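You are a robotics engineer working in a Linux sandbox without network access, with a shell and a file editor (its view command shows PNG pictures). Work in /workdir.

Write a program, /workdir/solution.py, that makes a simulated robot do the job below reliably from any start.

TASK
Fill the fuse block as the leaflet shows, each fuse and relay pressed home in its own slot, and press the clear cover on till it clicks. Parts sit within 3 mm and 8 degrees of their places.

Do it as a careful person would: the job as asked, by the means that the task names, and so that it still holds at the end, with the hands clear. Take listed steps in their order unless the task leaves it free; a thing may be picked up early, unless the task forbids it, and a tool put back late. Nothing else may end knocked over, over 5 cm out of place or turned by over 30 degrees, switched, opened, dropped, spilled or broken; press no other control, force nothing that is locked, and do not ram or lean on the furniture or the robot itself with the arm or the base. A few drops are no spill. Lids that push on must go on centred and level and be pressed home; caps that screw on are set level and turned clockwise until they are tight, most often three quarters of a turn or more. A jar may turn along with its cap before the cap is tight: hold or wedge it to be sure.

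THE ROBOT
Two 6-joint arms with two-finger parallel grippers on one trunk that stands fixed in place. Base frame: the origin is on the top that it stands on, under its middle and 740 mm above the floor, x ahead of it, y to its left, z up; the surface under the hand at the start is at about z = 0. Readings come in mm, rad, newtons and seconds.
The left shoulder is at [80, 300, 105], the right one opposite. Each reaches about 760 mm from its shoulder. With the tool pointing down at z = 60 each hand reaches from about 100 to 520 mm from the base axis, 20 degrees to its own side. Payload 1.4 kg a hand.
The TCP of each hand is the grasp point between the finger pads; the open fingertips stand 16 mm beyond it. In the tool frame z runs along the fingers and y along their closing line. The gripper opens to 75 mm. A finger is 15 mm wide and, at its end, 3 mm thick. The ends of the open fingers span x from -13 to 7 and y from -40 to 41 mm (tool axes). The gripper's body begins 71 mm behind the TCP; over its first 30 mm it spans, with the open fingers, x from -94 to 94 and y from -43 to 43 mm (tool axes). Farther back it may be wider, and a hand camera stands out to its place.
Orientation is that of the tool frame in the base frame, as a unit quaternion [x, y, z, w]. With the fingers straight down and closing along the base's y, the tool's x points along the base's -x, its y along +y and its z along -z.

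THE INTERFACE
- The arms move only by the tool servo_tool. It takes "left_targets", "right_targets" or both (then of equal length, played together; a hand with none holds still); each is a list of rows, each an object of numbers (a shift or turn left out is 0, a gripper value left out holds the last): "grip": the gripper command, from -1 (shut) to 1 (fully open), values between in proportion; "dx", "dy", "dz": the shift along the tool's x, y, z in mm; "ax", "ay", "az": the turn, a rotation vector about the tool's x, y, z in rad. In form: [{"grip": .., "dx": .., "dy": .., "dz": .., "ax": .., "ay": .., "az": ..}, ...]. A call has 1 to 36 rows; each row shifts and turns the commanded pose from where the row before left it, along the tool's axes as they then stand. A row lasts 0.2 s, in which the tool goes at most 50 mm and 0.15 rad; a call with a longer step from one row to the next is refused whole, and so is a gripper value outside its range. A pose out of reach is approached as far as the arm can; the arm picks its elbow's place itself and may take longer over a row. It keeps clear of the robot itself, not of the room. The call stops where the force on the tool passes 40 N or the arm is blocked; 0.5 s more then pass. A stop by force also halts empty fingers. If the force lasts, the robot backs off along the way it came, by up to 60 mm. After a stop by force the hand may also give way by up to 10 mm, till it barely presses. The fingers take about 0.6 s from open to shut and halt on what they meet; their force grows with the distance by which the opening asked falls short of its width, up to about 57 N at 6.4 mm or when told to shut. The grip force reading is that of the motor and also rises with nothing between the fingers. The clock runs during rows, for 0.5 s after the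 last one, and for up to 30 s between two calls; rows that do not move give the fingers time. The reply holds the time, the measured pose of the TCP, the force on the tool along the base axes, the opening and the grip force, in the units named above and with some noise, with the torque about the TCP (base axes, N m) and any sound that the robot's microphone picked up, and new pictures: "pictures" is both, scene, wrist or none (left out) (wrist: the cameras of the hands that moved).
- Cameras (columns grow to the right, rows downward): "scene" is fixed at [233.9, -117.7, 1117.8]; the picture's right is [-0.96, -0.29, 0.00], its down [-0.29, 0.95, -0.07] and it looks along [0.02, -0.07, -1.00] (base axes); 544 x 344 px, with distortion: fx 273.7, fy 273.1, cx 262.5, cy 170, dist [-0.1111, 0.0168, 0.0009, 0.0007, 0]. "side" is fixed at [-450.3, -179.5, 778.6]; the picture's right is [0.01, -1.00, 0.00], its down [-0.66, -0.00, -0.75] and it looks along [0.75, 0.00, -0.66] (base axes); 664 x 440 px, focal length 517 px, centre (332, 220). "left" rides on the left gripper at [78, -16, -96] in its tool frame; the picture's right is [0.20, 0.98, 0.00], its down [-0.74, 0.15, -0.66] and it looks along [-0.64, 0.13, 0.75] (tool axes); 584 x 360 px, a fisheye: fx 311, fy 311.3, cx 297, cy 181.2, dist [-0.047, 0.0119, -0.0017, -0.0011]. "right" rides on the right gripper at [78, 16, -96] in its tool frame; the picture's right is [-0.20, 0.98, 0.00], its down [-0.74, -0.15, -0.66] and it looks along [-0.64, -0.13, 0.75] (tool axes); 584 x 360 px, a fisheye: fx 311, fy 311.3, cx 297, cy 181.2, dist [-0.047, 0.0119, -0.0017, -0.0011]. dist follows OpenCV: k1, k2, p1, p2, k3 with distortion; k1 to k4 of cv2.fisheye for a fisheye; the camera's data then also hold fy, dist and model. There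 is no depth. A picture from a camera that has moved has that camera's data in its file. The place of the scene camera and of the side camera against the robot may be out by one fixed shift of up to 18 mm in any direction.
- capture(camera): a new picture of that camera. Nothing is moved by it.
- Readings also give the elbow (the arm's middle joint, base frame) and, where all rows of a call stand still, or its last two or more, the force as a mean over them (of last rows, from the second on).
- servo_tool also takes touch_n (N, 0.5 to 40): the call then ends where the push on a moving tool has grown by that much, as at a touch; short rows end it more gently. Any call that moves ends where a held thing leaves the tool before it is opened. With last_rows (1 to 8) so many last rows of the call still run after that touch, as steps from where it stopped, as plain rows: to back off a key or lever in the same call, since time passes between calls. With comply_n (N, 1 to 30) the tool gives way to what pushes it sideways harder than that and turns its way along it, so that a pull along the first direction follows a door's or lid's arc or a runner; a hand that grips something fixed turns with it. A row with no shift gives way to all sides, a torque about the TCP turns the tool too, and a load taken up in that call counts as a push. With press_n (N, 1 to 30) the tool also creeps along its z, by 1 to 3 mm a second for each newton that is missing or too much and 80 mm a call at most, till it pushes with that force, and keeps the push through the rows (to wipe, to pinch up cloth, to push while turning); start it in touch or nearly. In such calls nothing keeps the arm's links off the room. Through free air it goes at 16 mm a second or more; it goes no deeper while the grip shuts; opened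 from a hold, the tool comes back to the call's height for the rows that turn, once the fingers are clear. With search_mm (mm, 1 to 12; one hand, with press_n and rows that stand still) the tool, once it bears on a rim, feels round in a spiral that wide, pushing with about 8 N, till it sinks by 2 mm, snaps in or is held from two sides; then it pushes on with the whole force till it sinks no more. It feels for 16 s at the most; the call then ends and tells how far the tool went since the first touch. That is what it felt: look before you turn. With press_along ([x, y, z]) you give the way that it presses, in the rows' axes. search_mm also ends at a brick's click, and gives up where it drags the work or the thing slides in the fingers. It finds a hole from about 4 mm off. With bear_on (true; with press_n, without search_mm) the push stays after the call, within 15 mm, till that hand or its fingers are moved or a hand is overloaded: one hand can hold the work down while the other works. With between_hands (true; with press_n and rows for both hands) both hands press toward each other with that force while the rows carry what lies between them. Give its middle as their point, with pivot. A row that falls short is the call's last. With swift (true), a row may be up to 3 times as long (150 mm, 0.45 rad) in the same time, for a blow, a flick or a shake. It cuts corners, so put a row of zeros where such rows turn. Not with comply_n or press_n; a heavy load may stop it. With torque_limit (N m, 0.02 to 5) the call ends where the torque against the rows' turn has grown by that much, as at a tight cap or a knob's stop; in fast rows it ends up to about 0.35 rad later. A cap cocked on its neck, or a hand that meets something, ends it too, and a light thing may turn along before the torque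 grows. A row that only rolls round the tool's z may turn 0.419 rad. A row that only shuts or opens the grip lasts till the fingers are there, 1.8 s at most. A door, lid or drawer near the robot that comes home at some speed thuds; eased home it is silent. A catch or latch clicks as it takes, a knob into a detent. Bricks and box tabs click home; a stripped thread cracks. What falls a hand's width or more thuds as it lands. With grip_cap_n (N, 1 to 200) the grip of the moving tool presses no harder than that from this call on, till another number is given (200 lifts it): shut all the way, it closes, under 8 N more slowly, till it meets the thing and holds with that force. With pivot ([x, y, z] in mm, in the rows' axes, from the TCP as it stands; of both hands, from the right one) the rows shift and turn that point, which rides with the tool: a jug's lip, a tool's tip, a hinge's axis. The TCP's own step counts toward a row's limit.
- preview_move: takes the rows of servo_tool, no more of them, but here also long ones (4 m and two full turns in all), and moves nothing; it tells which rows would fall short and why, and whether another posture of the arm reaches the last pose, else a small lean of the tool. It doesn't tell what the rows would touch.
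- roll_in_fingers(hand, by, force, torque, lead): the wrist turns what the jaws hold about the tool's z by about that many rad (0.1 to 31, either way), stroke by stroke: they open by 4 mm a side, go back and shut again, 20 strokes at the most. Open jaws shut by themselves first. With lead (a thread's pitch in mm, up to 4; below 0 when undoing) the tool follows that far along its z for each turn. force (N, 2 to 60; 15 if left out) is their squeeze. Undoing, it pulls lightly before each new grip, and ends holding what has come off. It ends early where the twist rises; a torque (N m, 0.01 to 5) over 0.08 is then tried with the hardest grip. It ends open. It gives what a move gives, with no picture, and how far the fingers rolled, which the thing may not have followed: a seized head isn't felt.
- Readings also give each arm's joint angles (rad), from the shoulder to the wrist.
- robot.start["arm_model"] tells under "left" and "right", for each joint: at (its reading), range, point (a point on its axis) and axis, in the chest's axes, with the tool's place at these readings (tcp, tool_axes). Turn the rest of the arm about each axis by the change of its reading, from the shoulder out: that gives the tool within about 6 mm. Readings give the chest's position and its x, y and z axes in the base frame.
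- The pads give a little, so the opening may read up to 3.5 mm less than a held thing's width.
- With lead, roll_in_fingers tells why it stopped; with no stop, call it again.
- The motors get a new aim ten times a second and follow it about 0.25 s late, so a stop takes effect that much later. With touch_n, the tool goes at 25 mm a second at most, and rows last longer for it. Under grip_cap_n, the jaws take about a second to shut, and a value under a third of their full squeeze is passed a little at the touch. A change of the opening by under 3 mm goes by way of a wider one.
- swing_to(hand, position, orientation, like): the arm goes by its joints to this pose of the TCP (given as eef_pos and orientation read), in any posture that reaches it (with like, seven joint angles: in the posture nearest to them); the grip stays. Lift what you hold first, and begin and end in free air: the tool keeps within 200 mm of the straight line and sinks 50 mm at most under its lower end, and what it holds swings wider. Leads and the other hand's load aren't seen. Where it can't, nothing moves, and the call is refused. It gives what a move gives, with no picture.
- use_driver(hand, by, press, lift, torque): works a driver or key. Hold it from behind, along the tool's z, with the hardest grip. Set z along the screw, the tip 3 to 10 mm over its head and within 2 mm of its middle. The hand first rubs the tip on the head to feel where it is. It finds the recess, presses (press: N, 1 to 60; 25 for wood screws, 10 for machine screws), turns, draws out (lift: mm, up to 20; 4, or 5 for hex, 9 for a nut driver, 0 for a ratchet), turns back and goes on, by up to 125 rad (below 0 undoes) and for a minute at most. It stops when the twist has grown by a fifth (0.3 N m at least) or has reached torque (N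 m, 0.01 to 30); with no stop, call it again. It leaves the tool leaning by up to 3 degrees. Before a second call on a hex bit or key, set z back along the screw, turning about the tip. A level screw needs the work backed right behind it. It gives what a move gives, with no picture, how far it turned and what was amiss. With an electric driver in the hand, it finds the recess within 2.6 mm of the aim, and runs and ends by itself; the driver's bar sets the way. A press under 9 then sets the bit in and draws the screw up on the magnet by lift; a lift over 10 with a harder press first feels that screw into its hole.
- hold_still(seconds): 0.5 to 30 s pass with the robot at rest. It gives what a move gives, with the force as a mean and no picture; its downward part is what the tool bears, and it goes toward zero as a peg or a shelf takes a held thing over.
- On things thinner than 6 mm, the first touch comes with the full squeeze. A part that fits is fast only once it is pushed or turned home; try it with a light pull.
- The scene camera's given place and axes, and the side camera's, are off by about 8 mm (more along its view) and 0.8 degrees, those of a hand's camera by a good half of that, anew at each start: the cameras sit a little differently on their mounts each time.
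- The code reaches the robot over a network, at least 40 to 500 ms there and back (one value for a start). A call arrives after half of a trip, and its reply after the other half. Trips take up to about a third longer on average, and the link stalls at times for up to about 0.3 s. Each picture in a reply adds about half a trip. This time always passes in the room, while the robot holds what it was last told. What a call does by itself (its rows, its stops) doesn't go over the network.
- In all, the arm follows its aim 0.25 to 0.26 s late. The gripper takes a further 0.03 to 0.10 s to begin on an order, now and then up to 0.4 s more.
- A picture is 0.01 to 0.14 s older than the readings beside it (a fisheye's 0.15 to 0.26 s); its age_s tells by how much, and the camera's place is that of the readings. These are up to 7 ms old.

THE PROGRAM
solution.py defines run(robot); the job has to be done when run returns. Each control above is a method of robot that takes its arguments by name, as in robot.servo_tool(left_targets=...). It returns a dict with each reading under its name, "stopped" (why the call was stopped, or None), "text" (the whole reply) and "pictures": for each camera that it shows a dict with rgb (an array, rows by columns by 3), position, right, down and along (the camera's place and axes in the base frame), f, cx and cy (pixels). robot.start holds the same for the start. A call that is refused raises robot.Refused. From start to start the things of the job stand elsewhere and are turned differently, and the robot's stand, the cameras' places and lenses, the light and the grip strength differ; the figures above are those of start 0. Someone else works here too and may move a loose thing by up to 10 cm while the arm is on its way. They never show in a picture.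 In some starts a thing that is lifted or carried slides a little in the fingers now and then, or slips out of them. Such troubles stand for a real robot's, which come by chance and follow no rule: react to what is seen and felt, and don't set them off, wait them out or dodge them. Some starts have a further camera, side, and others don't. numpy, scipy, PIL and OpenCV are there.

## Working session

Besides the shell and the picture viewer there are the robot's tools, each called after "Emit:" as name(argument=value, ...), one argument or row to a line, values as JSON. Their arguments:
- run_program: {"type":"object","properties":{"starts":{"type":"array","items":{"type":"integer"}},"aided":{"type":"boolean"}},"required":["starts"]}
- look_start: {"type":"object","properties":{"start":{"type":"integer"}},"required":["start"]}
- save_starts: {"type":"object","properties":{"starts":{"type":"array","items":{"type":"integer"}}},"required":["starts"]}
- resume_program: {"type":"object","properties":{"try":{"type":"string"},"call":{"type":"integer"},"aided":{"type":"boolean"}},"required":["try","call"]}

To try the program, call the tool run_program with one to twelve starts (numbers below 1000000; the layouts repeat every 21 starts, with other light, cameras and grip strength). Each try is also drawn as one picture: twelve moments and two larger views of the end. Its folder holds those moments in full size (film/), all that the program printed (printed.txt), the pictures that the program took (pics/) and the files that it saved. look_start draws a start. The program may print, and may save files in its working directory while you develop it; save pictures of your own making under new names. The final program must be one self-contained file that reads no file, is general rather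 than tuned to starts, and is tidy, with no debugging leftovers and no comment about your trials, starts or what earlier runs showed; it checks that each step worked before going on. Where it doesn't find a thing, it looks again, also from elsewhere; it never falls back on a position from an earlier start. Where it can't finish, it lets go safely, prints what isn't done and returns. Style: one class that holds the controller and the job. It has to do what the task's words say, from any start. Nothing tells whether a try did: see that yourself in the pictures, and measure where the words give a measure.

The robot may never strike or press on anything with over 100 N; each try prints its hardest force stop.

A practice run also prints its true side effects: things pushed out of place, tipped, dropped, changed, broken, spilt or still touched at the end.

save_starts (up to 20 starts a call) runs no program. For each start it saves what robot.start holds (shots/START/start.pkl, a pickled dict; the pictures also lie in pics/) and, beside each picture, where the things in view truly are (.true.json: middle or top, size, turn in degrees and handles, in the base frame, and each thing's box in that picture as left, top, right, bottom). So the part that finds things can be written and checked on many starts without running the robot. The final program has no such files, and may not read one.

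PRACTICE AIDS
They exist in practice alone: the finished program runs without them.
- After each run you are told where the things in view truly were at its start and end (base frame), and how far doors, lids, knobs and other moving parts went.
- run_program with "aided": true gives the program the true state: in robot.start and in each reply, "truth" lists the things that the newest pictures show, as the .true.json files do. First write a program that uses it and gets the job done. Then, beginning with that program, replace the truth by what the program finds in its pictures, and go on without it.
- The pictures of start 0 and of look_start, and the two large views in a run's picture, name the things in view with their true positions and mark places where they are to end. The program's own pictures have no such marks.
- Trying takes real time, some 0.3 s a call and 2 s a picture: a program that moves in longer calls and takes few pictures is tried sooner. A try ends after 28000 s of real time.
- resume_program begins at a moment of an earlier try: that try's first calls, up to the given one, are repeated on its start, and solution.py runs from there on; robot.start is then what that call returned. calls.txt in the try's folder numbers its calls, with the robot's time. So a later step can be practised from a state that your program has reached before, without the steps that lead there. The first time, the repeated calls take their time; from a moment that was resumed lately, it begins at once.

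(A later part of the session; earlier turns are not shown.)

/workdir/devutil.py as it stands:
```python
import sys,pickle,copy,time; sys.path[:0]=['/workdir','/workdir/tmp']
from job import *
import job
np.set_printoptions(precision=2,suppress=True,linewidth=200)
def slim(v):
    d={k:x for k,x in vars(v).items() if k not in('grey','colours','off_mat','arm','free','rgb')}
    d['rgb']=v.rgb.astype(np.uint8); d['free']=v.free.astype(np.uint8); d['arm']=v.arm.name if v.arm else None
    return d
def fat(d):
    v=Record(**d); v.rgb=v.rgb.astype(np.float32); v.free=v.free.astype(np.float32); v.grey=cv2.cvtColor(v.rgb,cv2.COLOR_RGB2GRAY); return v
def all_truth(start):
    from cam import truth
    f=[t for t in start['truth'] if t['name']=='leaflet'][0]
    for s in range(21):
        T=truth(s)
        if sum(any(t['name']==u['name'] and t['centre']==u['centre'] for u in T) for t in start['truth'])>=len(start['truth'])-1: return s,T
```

Emit:
run_program(
  starts=[4,12],
  aided=true,
)

```text
start 4: the program ran to its end; ended at 362 s after 116 calls; force stops 0; side effects: none; picture: runs/008_start4/film.png
truly, at the start (base frame, mm): red small fuse middle [398.0, -67.0, 10.0], turned -113.0 degrees; yellow small fuse middle [185.0, 113.0, 10.0], turned 54.0 degrees; blue small fuse middle [364.0, -59.0, 3.0], turned 112.0 degrees; red small fuse middle [247.0, -146.0, 3.0], turned 130.0 degrees; green maxi fuse middle [296.0, 46.0, 5.0], turned 3.0 degrees; orange maxi fuse middle [193.0, 55.0, 5.0], turned 91.0 degrees; green maxi fuse middle [345.0, -20.0, 5.0], turned 166.0 degrees; white cube relay middle [638.0, -447.0, 14.0], turned 150.0 degrees; grey cube relay middle [455.0, -519.0, 19.0], turned -38.0 degrees; grey cube relay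 middle [458.0, -472.0, 14.0], turned -115.0 degrees; clear fuse cover middle [609.0, -307.0, 33.0], turned 138.0 degrees; fuse holder middle [184.0, -23.0, 9.0], turned -38.0 degrees; leaflet middle [573.0, 7.0, 133.0], turned -45.0 degrees; relay holder middle [534.0, -442.0, 9.0], turned -45.0 degrees
truly, at the end (base frame, mm): red small fuse middle [398.0, -67.0, 10.0], turned -113.0 degrees; blue small fuse middle [187.0, -165.0, 10.0], turned -68.0 degrees; yellow small fuse middle [185.0, 113.0, 10.0], turned 54.0 degrees; blue small fuse middle [364.0, -59.0, 3.0], turned 112.0 degrees; red small fuse middle [247.0, -146.0, 3.0], turned 130.0 degrees; green maxi fuse middle [340.0, 119.0, 5.0], turned 5.0 degrees; orange maxi fuse middle [193.0, 55.0, 5.0], turned 91.0 degrees; green maxi fuse middle [345.0, -20.0, 5.0], turned 166.0 degrees; white cube relay middle [638.0, -447.0, 14.0], turned 150.0 degrees; grey cube relay middle [455.0, -519.0, 19.0], turned -38.0 degrees; grey cube relay middle [458.0, -472.0, 14.0], turned -115.0 degrees; clear fuse cover middle [609.0, -307.0, 33.0], turned 138.0 degrees; fuse holder middle [184.0, -23.0, 9.0], turned -38.0 degrees; leaflet middle [573.0, 7.0, 133.0], turned -45.0 degrees; relay holder middle [534.0, -442.0, 9.0], turned -45.0 degrees

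start 12: the program ran to its end; ended at 349 s after 107 calls; force stops 0; side effects: none; picture: runs/008_start12/film.png
truly, at the start (base frame, mm): red small fuse middle [350.0, -20.0, 22.0], turned 0.0 degrees; blue small fuse middle [201.0, -174.0, 10.0], turned -53.0 degrees; yellow small fuse middle [326.0, -106.0, 13.0], turned 50.0 degrees; blue small fuse middle [407.0, -45.0, 10.0], turned -121.0 degrees; red small fuse middle [232.0, -227.0, 13.0], turned 101.0 degrees; green maxi fuse middle [276.0, 201.0, 5.0], turned -105.0 degrees; orange maxi fuse middle [412.0, 22.0, 5.0], turned -122.0 degrees; green maxi fuse middle [184.0, -26.0, 5.0], turned -11.0 degrees; white cube relay middle [180.0, -314.0, 19.0], turned -100.0 degrees; grey cube relay middle [135.0, -443.0, 19.0], turned 162.0 degrees; grey cube relay middle [376.0, -424.0, 14.0], turned -73.0 degrees; clear fuse cover middle [501.0, -524.0, 33.0], turned -171.0 degrees; leaflet middle [573.0, -133.0, 133.0], turned -90.0 degrees; relay holder middle [287.0, -516.0, 9.0], turned -94.0 degrees; fuse holder middle [305.0, 50.0, 9.0], turned -90.0 degrees
truly, at the end (base frame, mm): red small fuse middle [350.0, -20.0, 22.0], turned 0.0 degrees; blue small fuse middle [201.0, -174.0, 10.0], turned -53.0 degrees; yellow small fuse middle [326.0, -106.0, 13.0], turned 50.0 degrees; blue small fuse middle [407.0, -45.0, 10.0], turned -121.0 degrees; red small fuse middle [232.0, -227.0, 13.0], turned 101.0 degrees; green maxi fuse middle [276.0, 201.0, 5.0], turned -105.0 degrees; orange maxi fuse middle [412.0, 22.0, 5.0], turned -122.0 degrees; green maxi fuse middle [184.0, -26.0, 5.0], turned -11.0 degrees; white cube relay middle [180.0, -314.0, 19.0], turned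 -100.0 degrees; grey cube relay middle [135.0, -443.0, 19.0], turned 162.0 degrees; grey cube relay middle [376.0, -424.0, 14.0], turned -73.0 degrees; clear fuse cover middle [501.0, -524.0, 33.0], turned -171.0 degrees; fuse holder middle [305.0, 50.0, 9.0], turned -90.0 degrees; relay holder middle [287.0, -516.0, 9.0], turned -94.0 degrees; leaflet middle [573.0, -133.0, 133.0], turned -90.0 degrees
```

```bash
cd /workdir; for R in $(ls -d runs/* | tail -2); do echo $R; cat $R/out.txt; done
```

```text
runs/008_start12
right 79.2 5.919004756 rms 1.2340176780444716 13 13 tips 2 [ 322.56 -218.54   44.  ] -89.76379854888664 [-0.    0.02 -0.88 -1.79  0.1   0.88] [-2.23  1.8   3.87] [-0.11  0.49 -0.16]
left 335.8 21.305200813 rms 1.2529534926701216 23 10 tips 3 [ 320.22 -211.11   44.  ] -88.28122767165826 [ 2.12  0.78  0.03  2.42 -0.22  4.09] [ 6.13 -5.8   1.91] [0.48 0.28 0.25]
runs/008_start4
right 69.2 4.593938855 rms 1.468243179120406 10 10 tips 2 [ 376.12 -219.53   44.  ] -45.0864887110714 [-0.    0.15 -0.47  0.65  1.21  3.53] [-1.38 -2.85  0.26] [-0.02  0.36 -0.11]
left 333.4 18.993103684 rms 7.0815327526001335 17 20 tips 2 [ 372.73 -207.84   44.  ] -42.75693572407462 [ 3.19 -7.36  7.68  2.27  0.25  4.77] [ 4.   10.18 32.66] [ 0.19 -0.42  1.6 ]
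```

```bash
cd /workdir && wc -l src/*.py && cat build.sh && ls runs && cat solution.py
```

```text
  227 src/a_head.py
  211 src/b_motion.py
  231 src/c_calib.py
   34 src/d_scene.py
   17 src/y_job.py
  720 total
cd /workdir; cat src/[a-z]_*.py > job.py
002_start1
004_start1
005_start1
005_start3
006_start1
007_start1
008_start12
008_start4
import sys; sys.path.insert(0,'/workdir')
from devutil import *
def run(robot):
    out=open('out.txt','w'); j=FuseBlockJob(robot); s,T=all_truth(robot.start)
    c=[t for t in T if 'cover' in t['name']][0]; j.cover=pose([*c['centre'][:2],0],turn(Z*c['yaw']*DEG))
    t0=time.process_time(); j.get_bearings(); shots=[]
    for arm in (j.worker,j.helper):
        if arm is j.helper: j.park(j.worker); j.calibrate(arm,10)
        print(arm.name,j.reply['t'],time.process_time()-t0,'rms',j.adjust(),len(j.sightings),len(arm.tried),'tips',len(arm.tip_pixels),j.block[:3,3],heading(j.block[:,0])/DEG,arm.offsets/DEG,arm.mount_error[:3],arm.mount_error[3:]/DEG,file=out,flush=True)
        for t in T:
            p=np.array(t['centre'])
            if 'leaflet' in t['name'] or min(j.arms,key=lambda a:np.linalg.norm(a.base-p)+80*(a is j.helper)) is not arm: continue
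            big='cover' in t['name'] or 'holder' in t['name']
            for side in(-1,1):
                best=None
                for i in range(400):
                    dist=j.random.uniform(130,200)+100*big; a=j.random.uniform(0,1.6)*side
                    q=j.viewpoint(arm,p,dist,downward(heading(p-arm.base)+a,j.random.uniform(-0.4,0.5),j.random.uniform(-0.3,0.3)),0.3)
                    if q is not None and (best is None or dist-20*abs(a)<best[0]): best=(dist-20*abs(a),q)
                if best is None: continue
                try: j.travel(arm,best[1],still=1)
                except Setback as e: print(t['name'],e,j.reply['stopped'],file=out); continue
                shots.append((t,slim(j.look(arm))))
    pickle.dump(dict(shots=shots,block=j.block,leaflet=j.leaflet,arms=j.arms,sightings=[slim(v) for v in j.sightings],layout=s),open('log.pkl','wb'))
```

```bash
cd /workdir && cat src/a_head.py src/b_motion.py
```

```text
"""Fills the fuse block as its leaflet shows and presses the clear cover on.

Lengths are in mm and angles in rad; a pose is a 4 x 4 matrix in the base frame.
"""
from itertools import product
from types import SimpleNamespace as Record

import cv2
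import numpy as np
from scipy.optimize import least_squares
from scipy.spatial.transform import Rotation

DEG = np.pi / 180
X, Y, Z = np.eye(3)

# The arms: joint ranges and link lengths.
LOWER = np.array([-2.5, -1.535, 0.035, -1.535, -1.535, -2.059])
UPPER = np.array([2.5, 2.059, 3.054, 1.535, 1.535, 2.059])
LINKS = np.array([[0, 0, 0], [20, 0, 0], [0, 0, 264], [-60, 0, 245], [0, 0, 74], [0, 0, 0]], float)
AXES = (2, 1, 1, 1, 0, 2)
WRIST_TO_TCP = np.array([44, 0, 166.3])

# The gripper, in the tool frame.
FULL_OPENING = 75.0
TIP = np.array([1.0, 0, 16])
TIP_MARK = np.array([6.0, 0.5, 15.3])
FINGER_PROFILE = (  # z, x of the back edge, thickness; the front edge is straight
    (16, -4, 3), (10, -8, 4), (4, -13, 5), (-6, -22, 7), (-16, -32, 11), (-26, -43, 15), (-36, -54, 19),
    (-48, -75, 23), (-56, -98, 25), (-70, -98, 25))
FINGER_FRONT = 6.5

# The block, in a frame on the middle of its face: x along the rows, y toward the relays.
FACE_Z, LEDGE_Z, PLATE_Z = 44.0, 32.0, 10.0
FACE_SIZE, BODY_SIZE, PLATE_SIZE = (189, 118), (198, 128), (260, 148)
PLAN = (  # the leaflet's steps in order: kind, colour and place of each part
    ("small", "red", -70, -41), ("small", "blue", -35, -41), ("small", "yellow", 0, -41),
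    ("small", "blue", 35, -41), ("small", "red", 70, -41),
    ("maxi", "green", -58, -10), ("maxi", "orange", 0, -10), ("maxi", "green", 58, -10),
    ("relay", "white", -58, 35), ("relay", "grey", 0, 35), ("relay", "grey", 58, 35))
SOCKETS = {  # printed pad, and its slots as x, y, width, depth
    "small": ((23.4, 9.6), ((-4.67, 0, 5.8, 1.4), (4.67, 0, 5.8, 1.4))),
    "maxi": ((33.2, 13.3), ((-8.2, 0, 8.5, 1.4), (8.2, 0, 8.5, 1.4))),
    "relay": ((32, 32), ((0, 8.5, 6.7, 1.4), (0, -8.35, 1.4, 6.7), (-8.4, 0, 1.4, 6.7), (8.4, 0, 1.4, 6.7)))}
MAP_SCALE, MAP_SIZE = 3, (220, 150)
MAT = np.array([81.0, 115, 93])


def turn(vector):
    """The rotation matrix of a rotation vector."""
    return cv2.Rodrigues(np.asarray(vector, float))[0]


def turn_vector(matrix):
    return Rotation.from_matrix(matrix[:3, :3]).as_rotvec()


def pose(place=(0, 0, 0), axes=None):
    result = np.eye(4)
    result[:3, 3] = place
    if axes is not None:
        result[:3, :3] = axes
    return result


def nudge(values):
    """The pose of a shift and a rotation vector."""
    return pose(values[:3], turn(values[3:6]))


def difference(a, b):
    """Shift and rotation vector that lead from pose a to pose b, in the axes of a."""
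    step = inverse(a) @ b
    return np.r_[step[:3, 3], turn_vector(step)]


def inverse(frame):
    return pose(-frame[:3, 3] @ frame[:3, :3], frame[:3, :3].T)


def apply(frame, points):
    return np.asarray(points, float) @ frame[:3, :3].T + frame[:3, 3]


def shifted(frame, shift):
    return pose(frame[:3, 3] + shift, frame[:3, :3])


def unit(vector):
    return vector / np.maximum(np.linalg.norm(vector, axis=-1, keepdims=True), 1e-9)


def heading(vector):
    return np.arctan2(vector[1], vector[0])


def downward(yaw, pitch=0.0, roll=0.0):
    """Tool axes with the fingers down, the camera looking along yaw and the tips pitched that way."""
    return turn(Z * yaw) @ turn(-Y * pitch) @ turn(X * roll) @ np.diag([-1.0, 1, -1])


def chain(base, joints):
    """The frames of the six joints and of the tool."""
    frames, place, axes = [], np.array(base, float), np.eye(3)
    for link, axis, angle in zip(LINKS, AXES, joints):
        place = place + axes @ link
        axes = axes @ turn(np.eye(3)[axis] * angle)
        frames.append(pose(place, axes))
    return frames + [pose(place + axes @ WRIST_TO_TCP, axes)]


def solve_joints(base, tool):
    """The joint angles that put the tool at a pose, or None where it is too far."""
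    wrist = apply(tool, -WRIST_TO_TCP) - base
    swing = heading(wrist)
    local = turn(-Z * swing) @ tool[:3, :3]
    pitch = np.arctan2(local[0, 2], local[2, 2]) % (2 * np.pi)
    out = np.hypot(wrist[0], wrist[1]) - LINKS[1, 0] - LINKS[4, 2] * np.sin(pitch)
    up = wrist[2] - LINKS[4, 2] * np.cos(pitch)
    upper, fore = LINKS[2, 2], np.linalg.norm(LINKS[3])
    cosine = (out ** 2 + up ** 2 - upper ** 2 - fore ** 2) / (2 * upper * fore)
    if abs(cosine) > 1:
        return None
    bend = np.arccos(cosine)
    shoulder = np.arctan2(out, up) - np.arctan2(fore * np.sin(bend), upper + fore * cosine)
    elbow = bend + np.arctan2(-LINKS[3, 0], LINKS[3, 2])
    return np.array([swing, shoulder, elbow, pitch - shoulder - elbow,
                     -np.arcsin(np.clip(local[1, 2], -1, 1)), np.arctan2(local[1, 0], local[1, 1])])


def slopes(function, values, step=1e-4):
    """The Jacobian of a function, by differences."""
    here = function(values)
    return np.stack([(function(values + step * e) - here) / step for e in np.eye(len(values))], -1)


def project(view, points, camera=None):
    """The pixels at which a view shows points."""
    camera = view.pose if camera is None else camera
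    local = (np.asarray(points, float) - camera[:3, 3]) @ camera[:3, :3]
    x, y, z, k = local[..., 0], local[..., 1], local[..., 2], view.dist
    if view.fisheye:
        radius = np.hypot(x, y) + 1e-9
        angle = np.minimum(np.arctan2(radius, z), 1.5)
        square = angle * angle
        scale = angle * (1 + square * (k[0] + square * (k[1] + square * (k[2] + square * k[3])))) / radius
        a, b = x * scale, y * scale
    else:
        a, b = x / np.maximum(z, 1), y / np.maximum(z, 1)
        square = np.minimum(a * a + b * b, 2.5)
        scale = 1 + square * (k[0] + square * (k[1] + square * k[4]))
        a, b = (a * scale + 2 * k[2] * a * b + k[3] * (square + 2 * a * a),
                b * scale + 2 * k[3] * a * b + k[2] * (square + 2 * b * b))
    return np.stack([a, b], -1) * view.focal + view.centre


def rays(view, pixels):
    """The directions in which a view sees pixels."""
    flat = (np.asarray(pixels, float) - view.centre) / view.focal
    bent = np.linalg.norm(flat, axis=-1) + 1e-9
    true, k = bent, view.dist
    for _ in range(10):
        square = true * true
        true = bent / (1 + square * (k[0] + square * (k[1] + square * (k[2] + square * k[3]) * view.fisheye)))
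    angle = true if view.fisheye else np.arctan(true)
    local = np.concatenate([flat * (np.sin(angle) / bent)[..., None], np.cos(angle)[..., None]], -1)
    return local @ view.pose[:3, :3].T


def on_level(view, pixels, height):
    """Where the rays through pixels meet a level plane."""
    way, eye = rays(view, pixels), view.pose[:3, 3]
    return eye + way * ((height - eye[2]) / np.minimum(way[..., 2], -1e-3))[..., None]


def sample(image, pixels, outside=0.0):
    """An image's values at fractional pixels."""
    flat = np.asarray(pixels, np.float32).reshape(-1, 2)
    spots = np.resize(flat, (-(-len(flat) // 256), 256, 2))
    values = cv2.remap(image, spots, None, cv2.INTER_LINEAR, borderValue=(outside,) * 4)
    return values.reshape((-1,) + image.shape[2:])[:len(flat)].reshape(np.shape(pixels)[:-1] + image.shape[2:])


def grid(size, scale):
    """The points of a level raster around the origin; rows run along y and columns along x."""
    x, y = ((np.arange(round(s * scale)) + 0.5) / scale - s / 2 for s in size)
    return np.stack(np.broadcast_arrays(x[None], y[:, None], 0.0), -1)


def best_match(image, template):
    """Score and fractional offset from the image's middle at which a template fits best."""
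    scores = np.nan_to_num(cv2.matchTemplate(image, template, cv2.TM_CCOEFF_NORMED))
    _, score, _, (column, row) = cv2.minMaxLoc(scores)
    offset = np.array([column, row]) - (np.array(scores.shape[::-1]) - 1) / 2
    for axis, (line, at) in enumerate(((scores[row], column), (scores[:, column], row))):
        if not 0 < at < len(line) - 1:
            return 0.0, offset
        offset[axis] += (line[at - 1] - line[at + 1]) / min(2 * (line[at - 1] - 2 * line[at] + line[at + 1]), -1e-9)
    return score, offset


def corners(low, high):
    return np.array(list(product(*zip(low, high))), float)


def solid(frame, low, high):
    """An obstacle: the box between two corners in a frame."""
    low, high = np.array(low, float), np.array(high, float)
    return inverse(frame @ pose((low + high) / 2)), (high - low) / 2


def distance_to_solids(points, solids):
    result = np.full(len(points), np.inf)
    for to_box, half in solids:
        beyond = np.abs(apply(to_box, points)) - half
        result = np.minimum(result, np.linalg.norm(np.maximum(beyond, 0), axis=1) + np.minimum(beyond.max(1), 0))
    return result


def distance_to_rod(points, start, end):
    along = np.clip((points - start) @ (end - start) / ((end - start) @ (end - start)), 0, 1)
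    return np.linalg.norm(points - start - along[:, None] * (end - start), axis=1)


class Setback(Exception):
    """A step did not work."""


class FuseBlockJob:
    """The controller of both arms, and the job that they do."""

    def __init__(self, robot):
        self.robot = robot
        self.reply = robot.start
        self.random = np.random.default_rng(0)
        self.arms = [self.make_arm(name, sign) for name, sign in (("right", 1), ("left", -1))]
        self.worker = self.helper = None
        self.block = self.leaflet = self.cover = None
        self.holders, self.parts, self.sightings = [], [], []
        self.face, self.face_patches = self.draw_face()

    # ---- The arms' state ----

    def make_arm(self, name, sign):
        model = self.reply["arm_model"][name]
        base = np.array([*np.round(model["point"][0][:2], -1), round(self.reply["chest position"][2])])
        arm = Record(name=name, sign=sign, base=base, offsets=np.zeros(6), mount_error=np.zeros(6),
                     opening=FULL_OPENING, load=np.zeros((0, 3)), tip_pixels=[], calibrated=False)
        arm.command = self.joints(arm)
        arm.mount = inverse(chain(base, arm.command)[-1]) @ self.make_view(self.reply["pictures"][name]).pose
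        return arm

    def joints(self, arm):
        """The joint readings, with both arms counted alike and sharpened by the finer reading of the TCP."""
        read = self.reply[arm.name + "_joint angles"]
        joints = np.array([arm.sign * read[0], read[1], read[3], read[4],
                           arm.sign * (read[5] - np.pi / 2), arm.sign * read[6]])
        lever = self.levers(arm, joints)[:3]
        missing = self.reply[arm.name + "_eef_pos"] - chain(arm.base, joints)[-1][:3, 3]
        return joints + lever.T @ np.linalg.solve(lever @ lever.T + 1e4 * np.eye(3), missing)

    @staticmethod
    def levers(arm, joints, point=(0, 0, 0)):
        """How a point of the tool shifts, and how the tool turns, with each joint."""
        frames = chain(arm.base, joints)
        axes = np.array([frame[:3, axis] for frame, axis in zip(frames, AXES)])
        arms = apply(frames[-1], point) - np.array([frame[:3, 3] for frame in frames[:-1]])
        return np.vstack([np.cross(axes, arms).T, axes.T])

    def tool(self, arm, joints=None):
        """The true pose of the tool."""
        return chain(arm.base, (self.joints(arm) if joints is None else joints) + arm.offsets)[-1]

    def camera(self, arm, joints=None):
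        return self.tool(arm, joints) @ arm.mount @ nudge(arm.mount_error)

    @staticmethod
    def joints_for(arm, tool, spare=0.04):
        """The joint readings at which the tool truly has a pose, or None if it is out of reach."""
        joints = solve_joints(arm.base, tool)
        if joints is None:
            return None
        joints = joints - arm.offsets
        inside = (joints > LOWER + spare).all() and (joints < UPPER - spare).all() and joints[2] > 0.45
        return joints if inside else None

    def width(self, arm):
        return self.reply[arm.name + "_width"]

    # ---- Keeping clear ----

    @staticmethod
    def finger_points(opening):
        points = []
        for z, back, thickness in FINGER_PROFILE:
            for x in np.linspace(back, FINGER_FRONT, 2 + int((FINGER_FRONT - back) / 12)):
                points += [(x, side * (opening / 2 + y), z) for side in (-1, 1) for y in (0, thickness)]
        return np.array(points)

    def hand_points(self, arm, opening):
        """Points on the outside of the gripper and its camera, in the tool frame."""
        body = [(x, y, z) for x in np.linspace(-92, 8, 5) for y in np.linspace(-43, 43, 5) for z in (-60, -95)]
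        eye = arm.mount[:3, 3]
        stalk = np.linspace((-10, 0, -105), eye, 5)
        housing = apply(arm.mount, corners((-13, -13, -22), (13, 13, 3)))
        return np.vstack([self.finger_points(opening), body, stalk, housing])

    @staticmethod
    def link_balls(arm, joints):
        """Balls that hold the arm's links, from the elbow to the gripper's motor: middles and radii."""
        frames = chain(arm.base, joints)
        forearm = apply(frames[2], np.linspace((-60, 0, 0), (-60, 0, 245), 6))
        wrist = np.vstack([frames[3][:3, 3], apply(frames[3], [(-45, 0, 74), (0, 0, 74)]),
                           apply(frames[5], [(0, 0, 30), (0, 0, 60)])])
        return np.vstack([forearm, wrist]), np.r_[np.full(6, 42), 42, 38, 38, 32, 32]

    def room(self, arm, joints, solids, hand):
        """How far the arm stays from the solids and from the rest of the robot."""
        true = joints + arm.offsets
        frames = chain(arm.base, true)
        balls, radii = self.link_balls(arm, true)
        points = np.vstack([apply(frames[-1], hand), balls])
        radii = np.r_[np.zeros(len(hand)), radii]
        gaps = distance_to_solids(points, solids)
        gaps = np.minimum(gaps, distance_to_rod(points, 0 * Z, 1200 * Z) - 40)
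        gaps = np.minimum(gaps, distance_to_rod(points, 0 * Z, 60 * Z) - 52)
        for other in self.arms:
            post = distance_to_rod(points, other.base * (1, 1, 0), other.base) - 48
            if other is arm:
                post = np.minimum(post, distance_to_rod(points, frames[1][:3, 3], frames[2][:3, 3]) - 38)
                post[len(hand):len(hand) + 7] = np.inf
            else:
                theirs = chain(other.base, other.command)
                spine = [frame[:3, 3] for frame in theirs[1:4]] + [apply(theirs[-1], (0, 0, -50))]
                for start, end, radius in zip(spine, spine[1:], (50, 80, 115)):
                    post = np.minimum(post, distance_to_rod(points, start, end) - radius)
            gaps = np.minimum(gaps, post)
        return (gaps - radii).min()

    def furniture(self):
        """The solids that the arm passes over on its way, taken tall enough for any part on them."""
        solids = [solid(pose(), (-2000, -2000, -100), (2000, 2000, 40))]
        if self.block is not None:
            solids.append(solid(self.block, (-100, -65, -FACE_Z), (100, 65, 30)))
        if self.cover is not None:
            solids.append(solid(self.cover, (-105, -70, 0), (105, 70, 68)))
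        return solids + self.leaflet_solids()

    def leaflet_solids(self):
        if self.leaflet is None:
            return []
        board = self.leaflet @ pose(axes=turn(-X * 27 * DEG))
        return [solid(board, (-213, -2, -10), (213, 150, 300))]

    # ---- Moving ----

    def send(self, arm, path, still=0, **options):
        """Plays joint readings as rows of the tool, in as many calls as it takes; False if it was stopped."""
        frames = [chain(arm.base, joints)[-1] for joints in [arm.command] + list(path)]
        rows = [dict(zip(("dx", "dy", "dz", "ax", "ay", "az"), map(float, difference(a, b))))
                for a, b in zip(frames, frames[1:])] + [{"dx": 0.0} for _ in range(still)]
        rows[0]["grip"] = 2 * arm.opening / FULL_OPENING - 1
        pictures = options.pop("pictures", "none")
        for first in range(0, len(rows), 36):
            last = first + 36 >= len(rows)
            self.reply = self.robot.servo_tool(**{arm.name + "_targets": rows[first:first + 36]},
                                               pictures=pictures if last else "none", **options)
            if self.reply["stopped"]:
                arm.command = self.joints(arm)
                return False
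        if len(path):
            arm.command = path[-1]
        return True

    @staticmethod
    def in_steps(arm, start, goal, stride=30.0, twist=0.13):
        """The joint readings on the straight way between two postures, a row apart."""
        count = 1
        while True:
            path = np.linspace(start, goal, count + 1)
            frames = [chain(arm.base, joints)[-1] for joints in path]
            steps = np.array([difference(a, b) for a, b in zip(frames, frames[1:])])
            excess = max(np.linalg.norm(steps[:, :3], axis=1).max() / stride,
                         np.linalg.norm(steps[:, 3:], axis=1).max() / twist)
            if excess <= 1:
                return list(path[1:])
            count = int(count * excess) + 1

    def route(self, arm, goal):
        """Postures that lead to the goal in free air, or None."""
        solids = self.furniture()
        hand = np.vstack([self.hand_points(arm, max(arm.opening, self.width(arm))), arm.load])
        ends = [min(self.room(arm, joints, solids, hand), 15) - 2 for joints in (arm.command, goal)]

        def free(start, end):
            for joints in np.linspace(start, end, 2 + int(np.abs(end - start).max() / 0.05))[1:]:
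                near = [np.abs(joints - end).max() for end in (arm.command, goal)]
                needed = min(13, *(gap + 40 * away for gap, away in zip(ends, near)))
                if self.room(arm, joints, solids, hand) < needed:
                    return False
            return True

        def raised(joints, by):
            return np.clip(joints + by * np.array([0, -0.35, 0, 0.1, 0, 0]), LOWER + 0.05, UPPER - 0.05)

        options = [[]] + [[raised((arm.command + goal) / 2, by)] for by in (0.4, 1)]
        options += [[raised(arm.command, by), raised(goal, by)] for by in (0.4, 1, 2)]
        for _ in range(60):
            between = arm.command + self.random.uniform() * (goal - arm.command) + self.random.normal(0, 0.35, 6)
            options.append([raised(between, self.random.uniform(0, 1.5))])
        for stops in options:
            stops = [arm.command] + stops + [goal]
            if all(free(a, b) for a, b in zip(stops, stops[1:])):
                return stops
        return None

    def travel(self, arm, goal, **options):
        """Takes the arm through free air to a posture."""
        stops = self.route(arm, goal)
        if stops is None:
            raise Setback("there is no clear way")
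        path = [joints for a, b in zip(stops, stops[1:]) for joints in self.in_steps(arm, a, b)]
        if not self.send(arm, path, **options):
            raise Setback("the arm was stopped on its way")

    def glide(self, arm, goal, stride=15.0, **options):
        """Takes the tool in a straight line to a pose; False if it was stopped."""
        start = self.tool(arm, arm.command)
        step = difference(start, goal)
        count = int(max(np.linalg.norm(step[:3]) / stride, np.linalg.norm(step[3:]) / 0.1)) + 1
        path = [self.joints_for(arm, start @ nudge(step * (i + 1) / count), 0.0) for i in range(count)]
        if any(joints is None for joints in path):
            raise Setback("a pose is out of reach")
        return self.send(arm, path, **options)

    def set_opening(self, arm, opening, **options):
        arm.opening = float(np.clip(opening, 0, FULL_OPENING))
        self.send(arm, [], still=2, **options)
```

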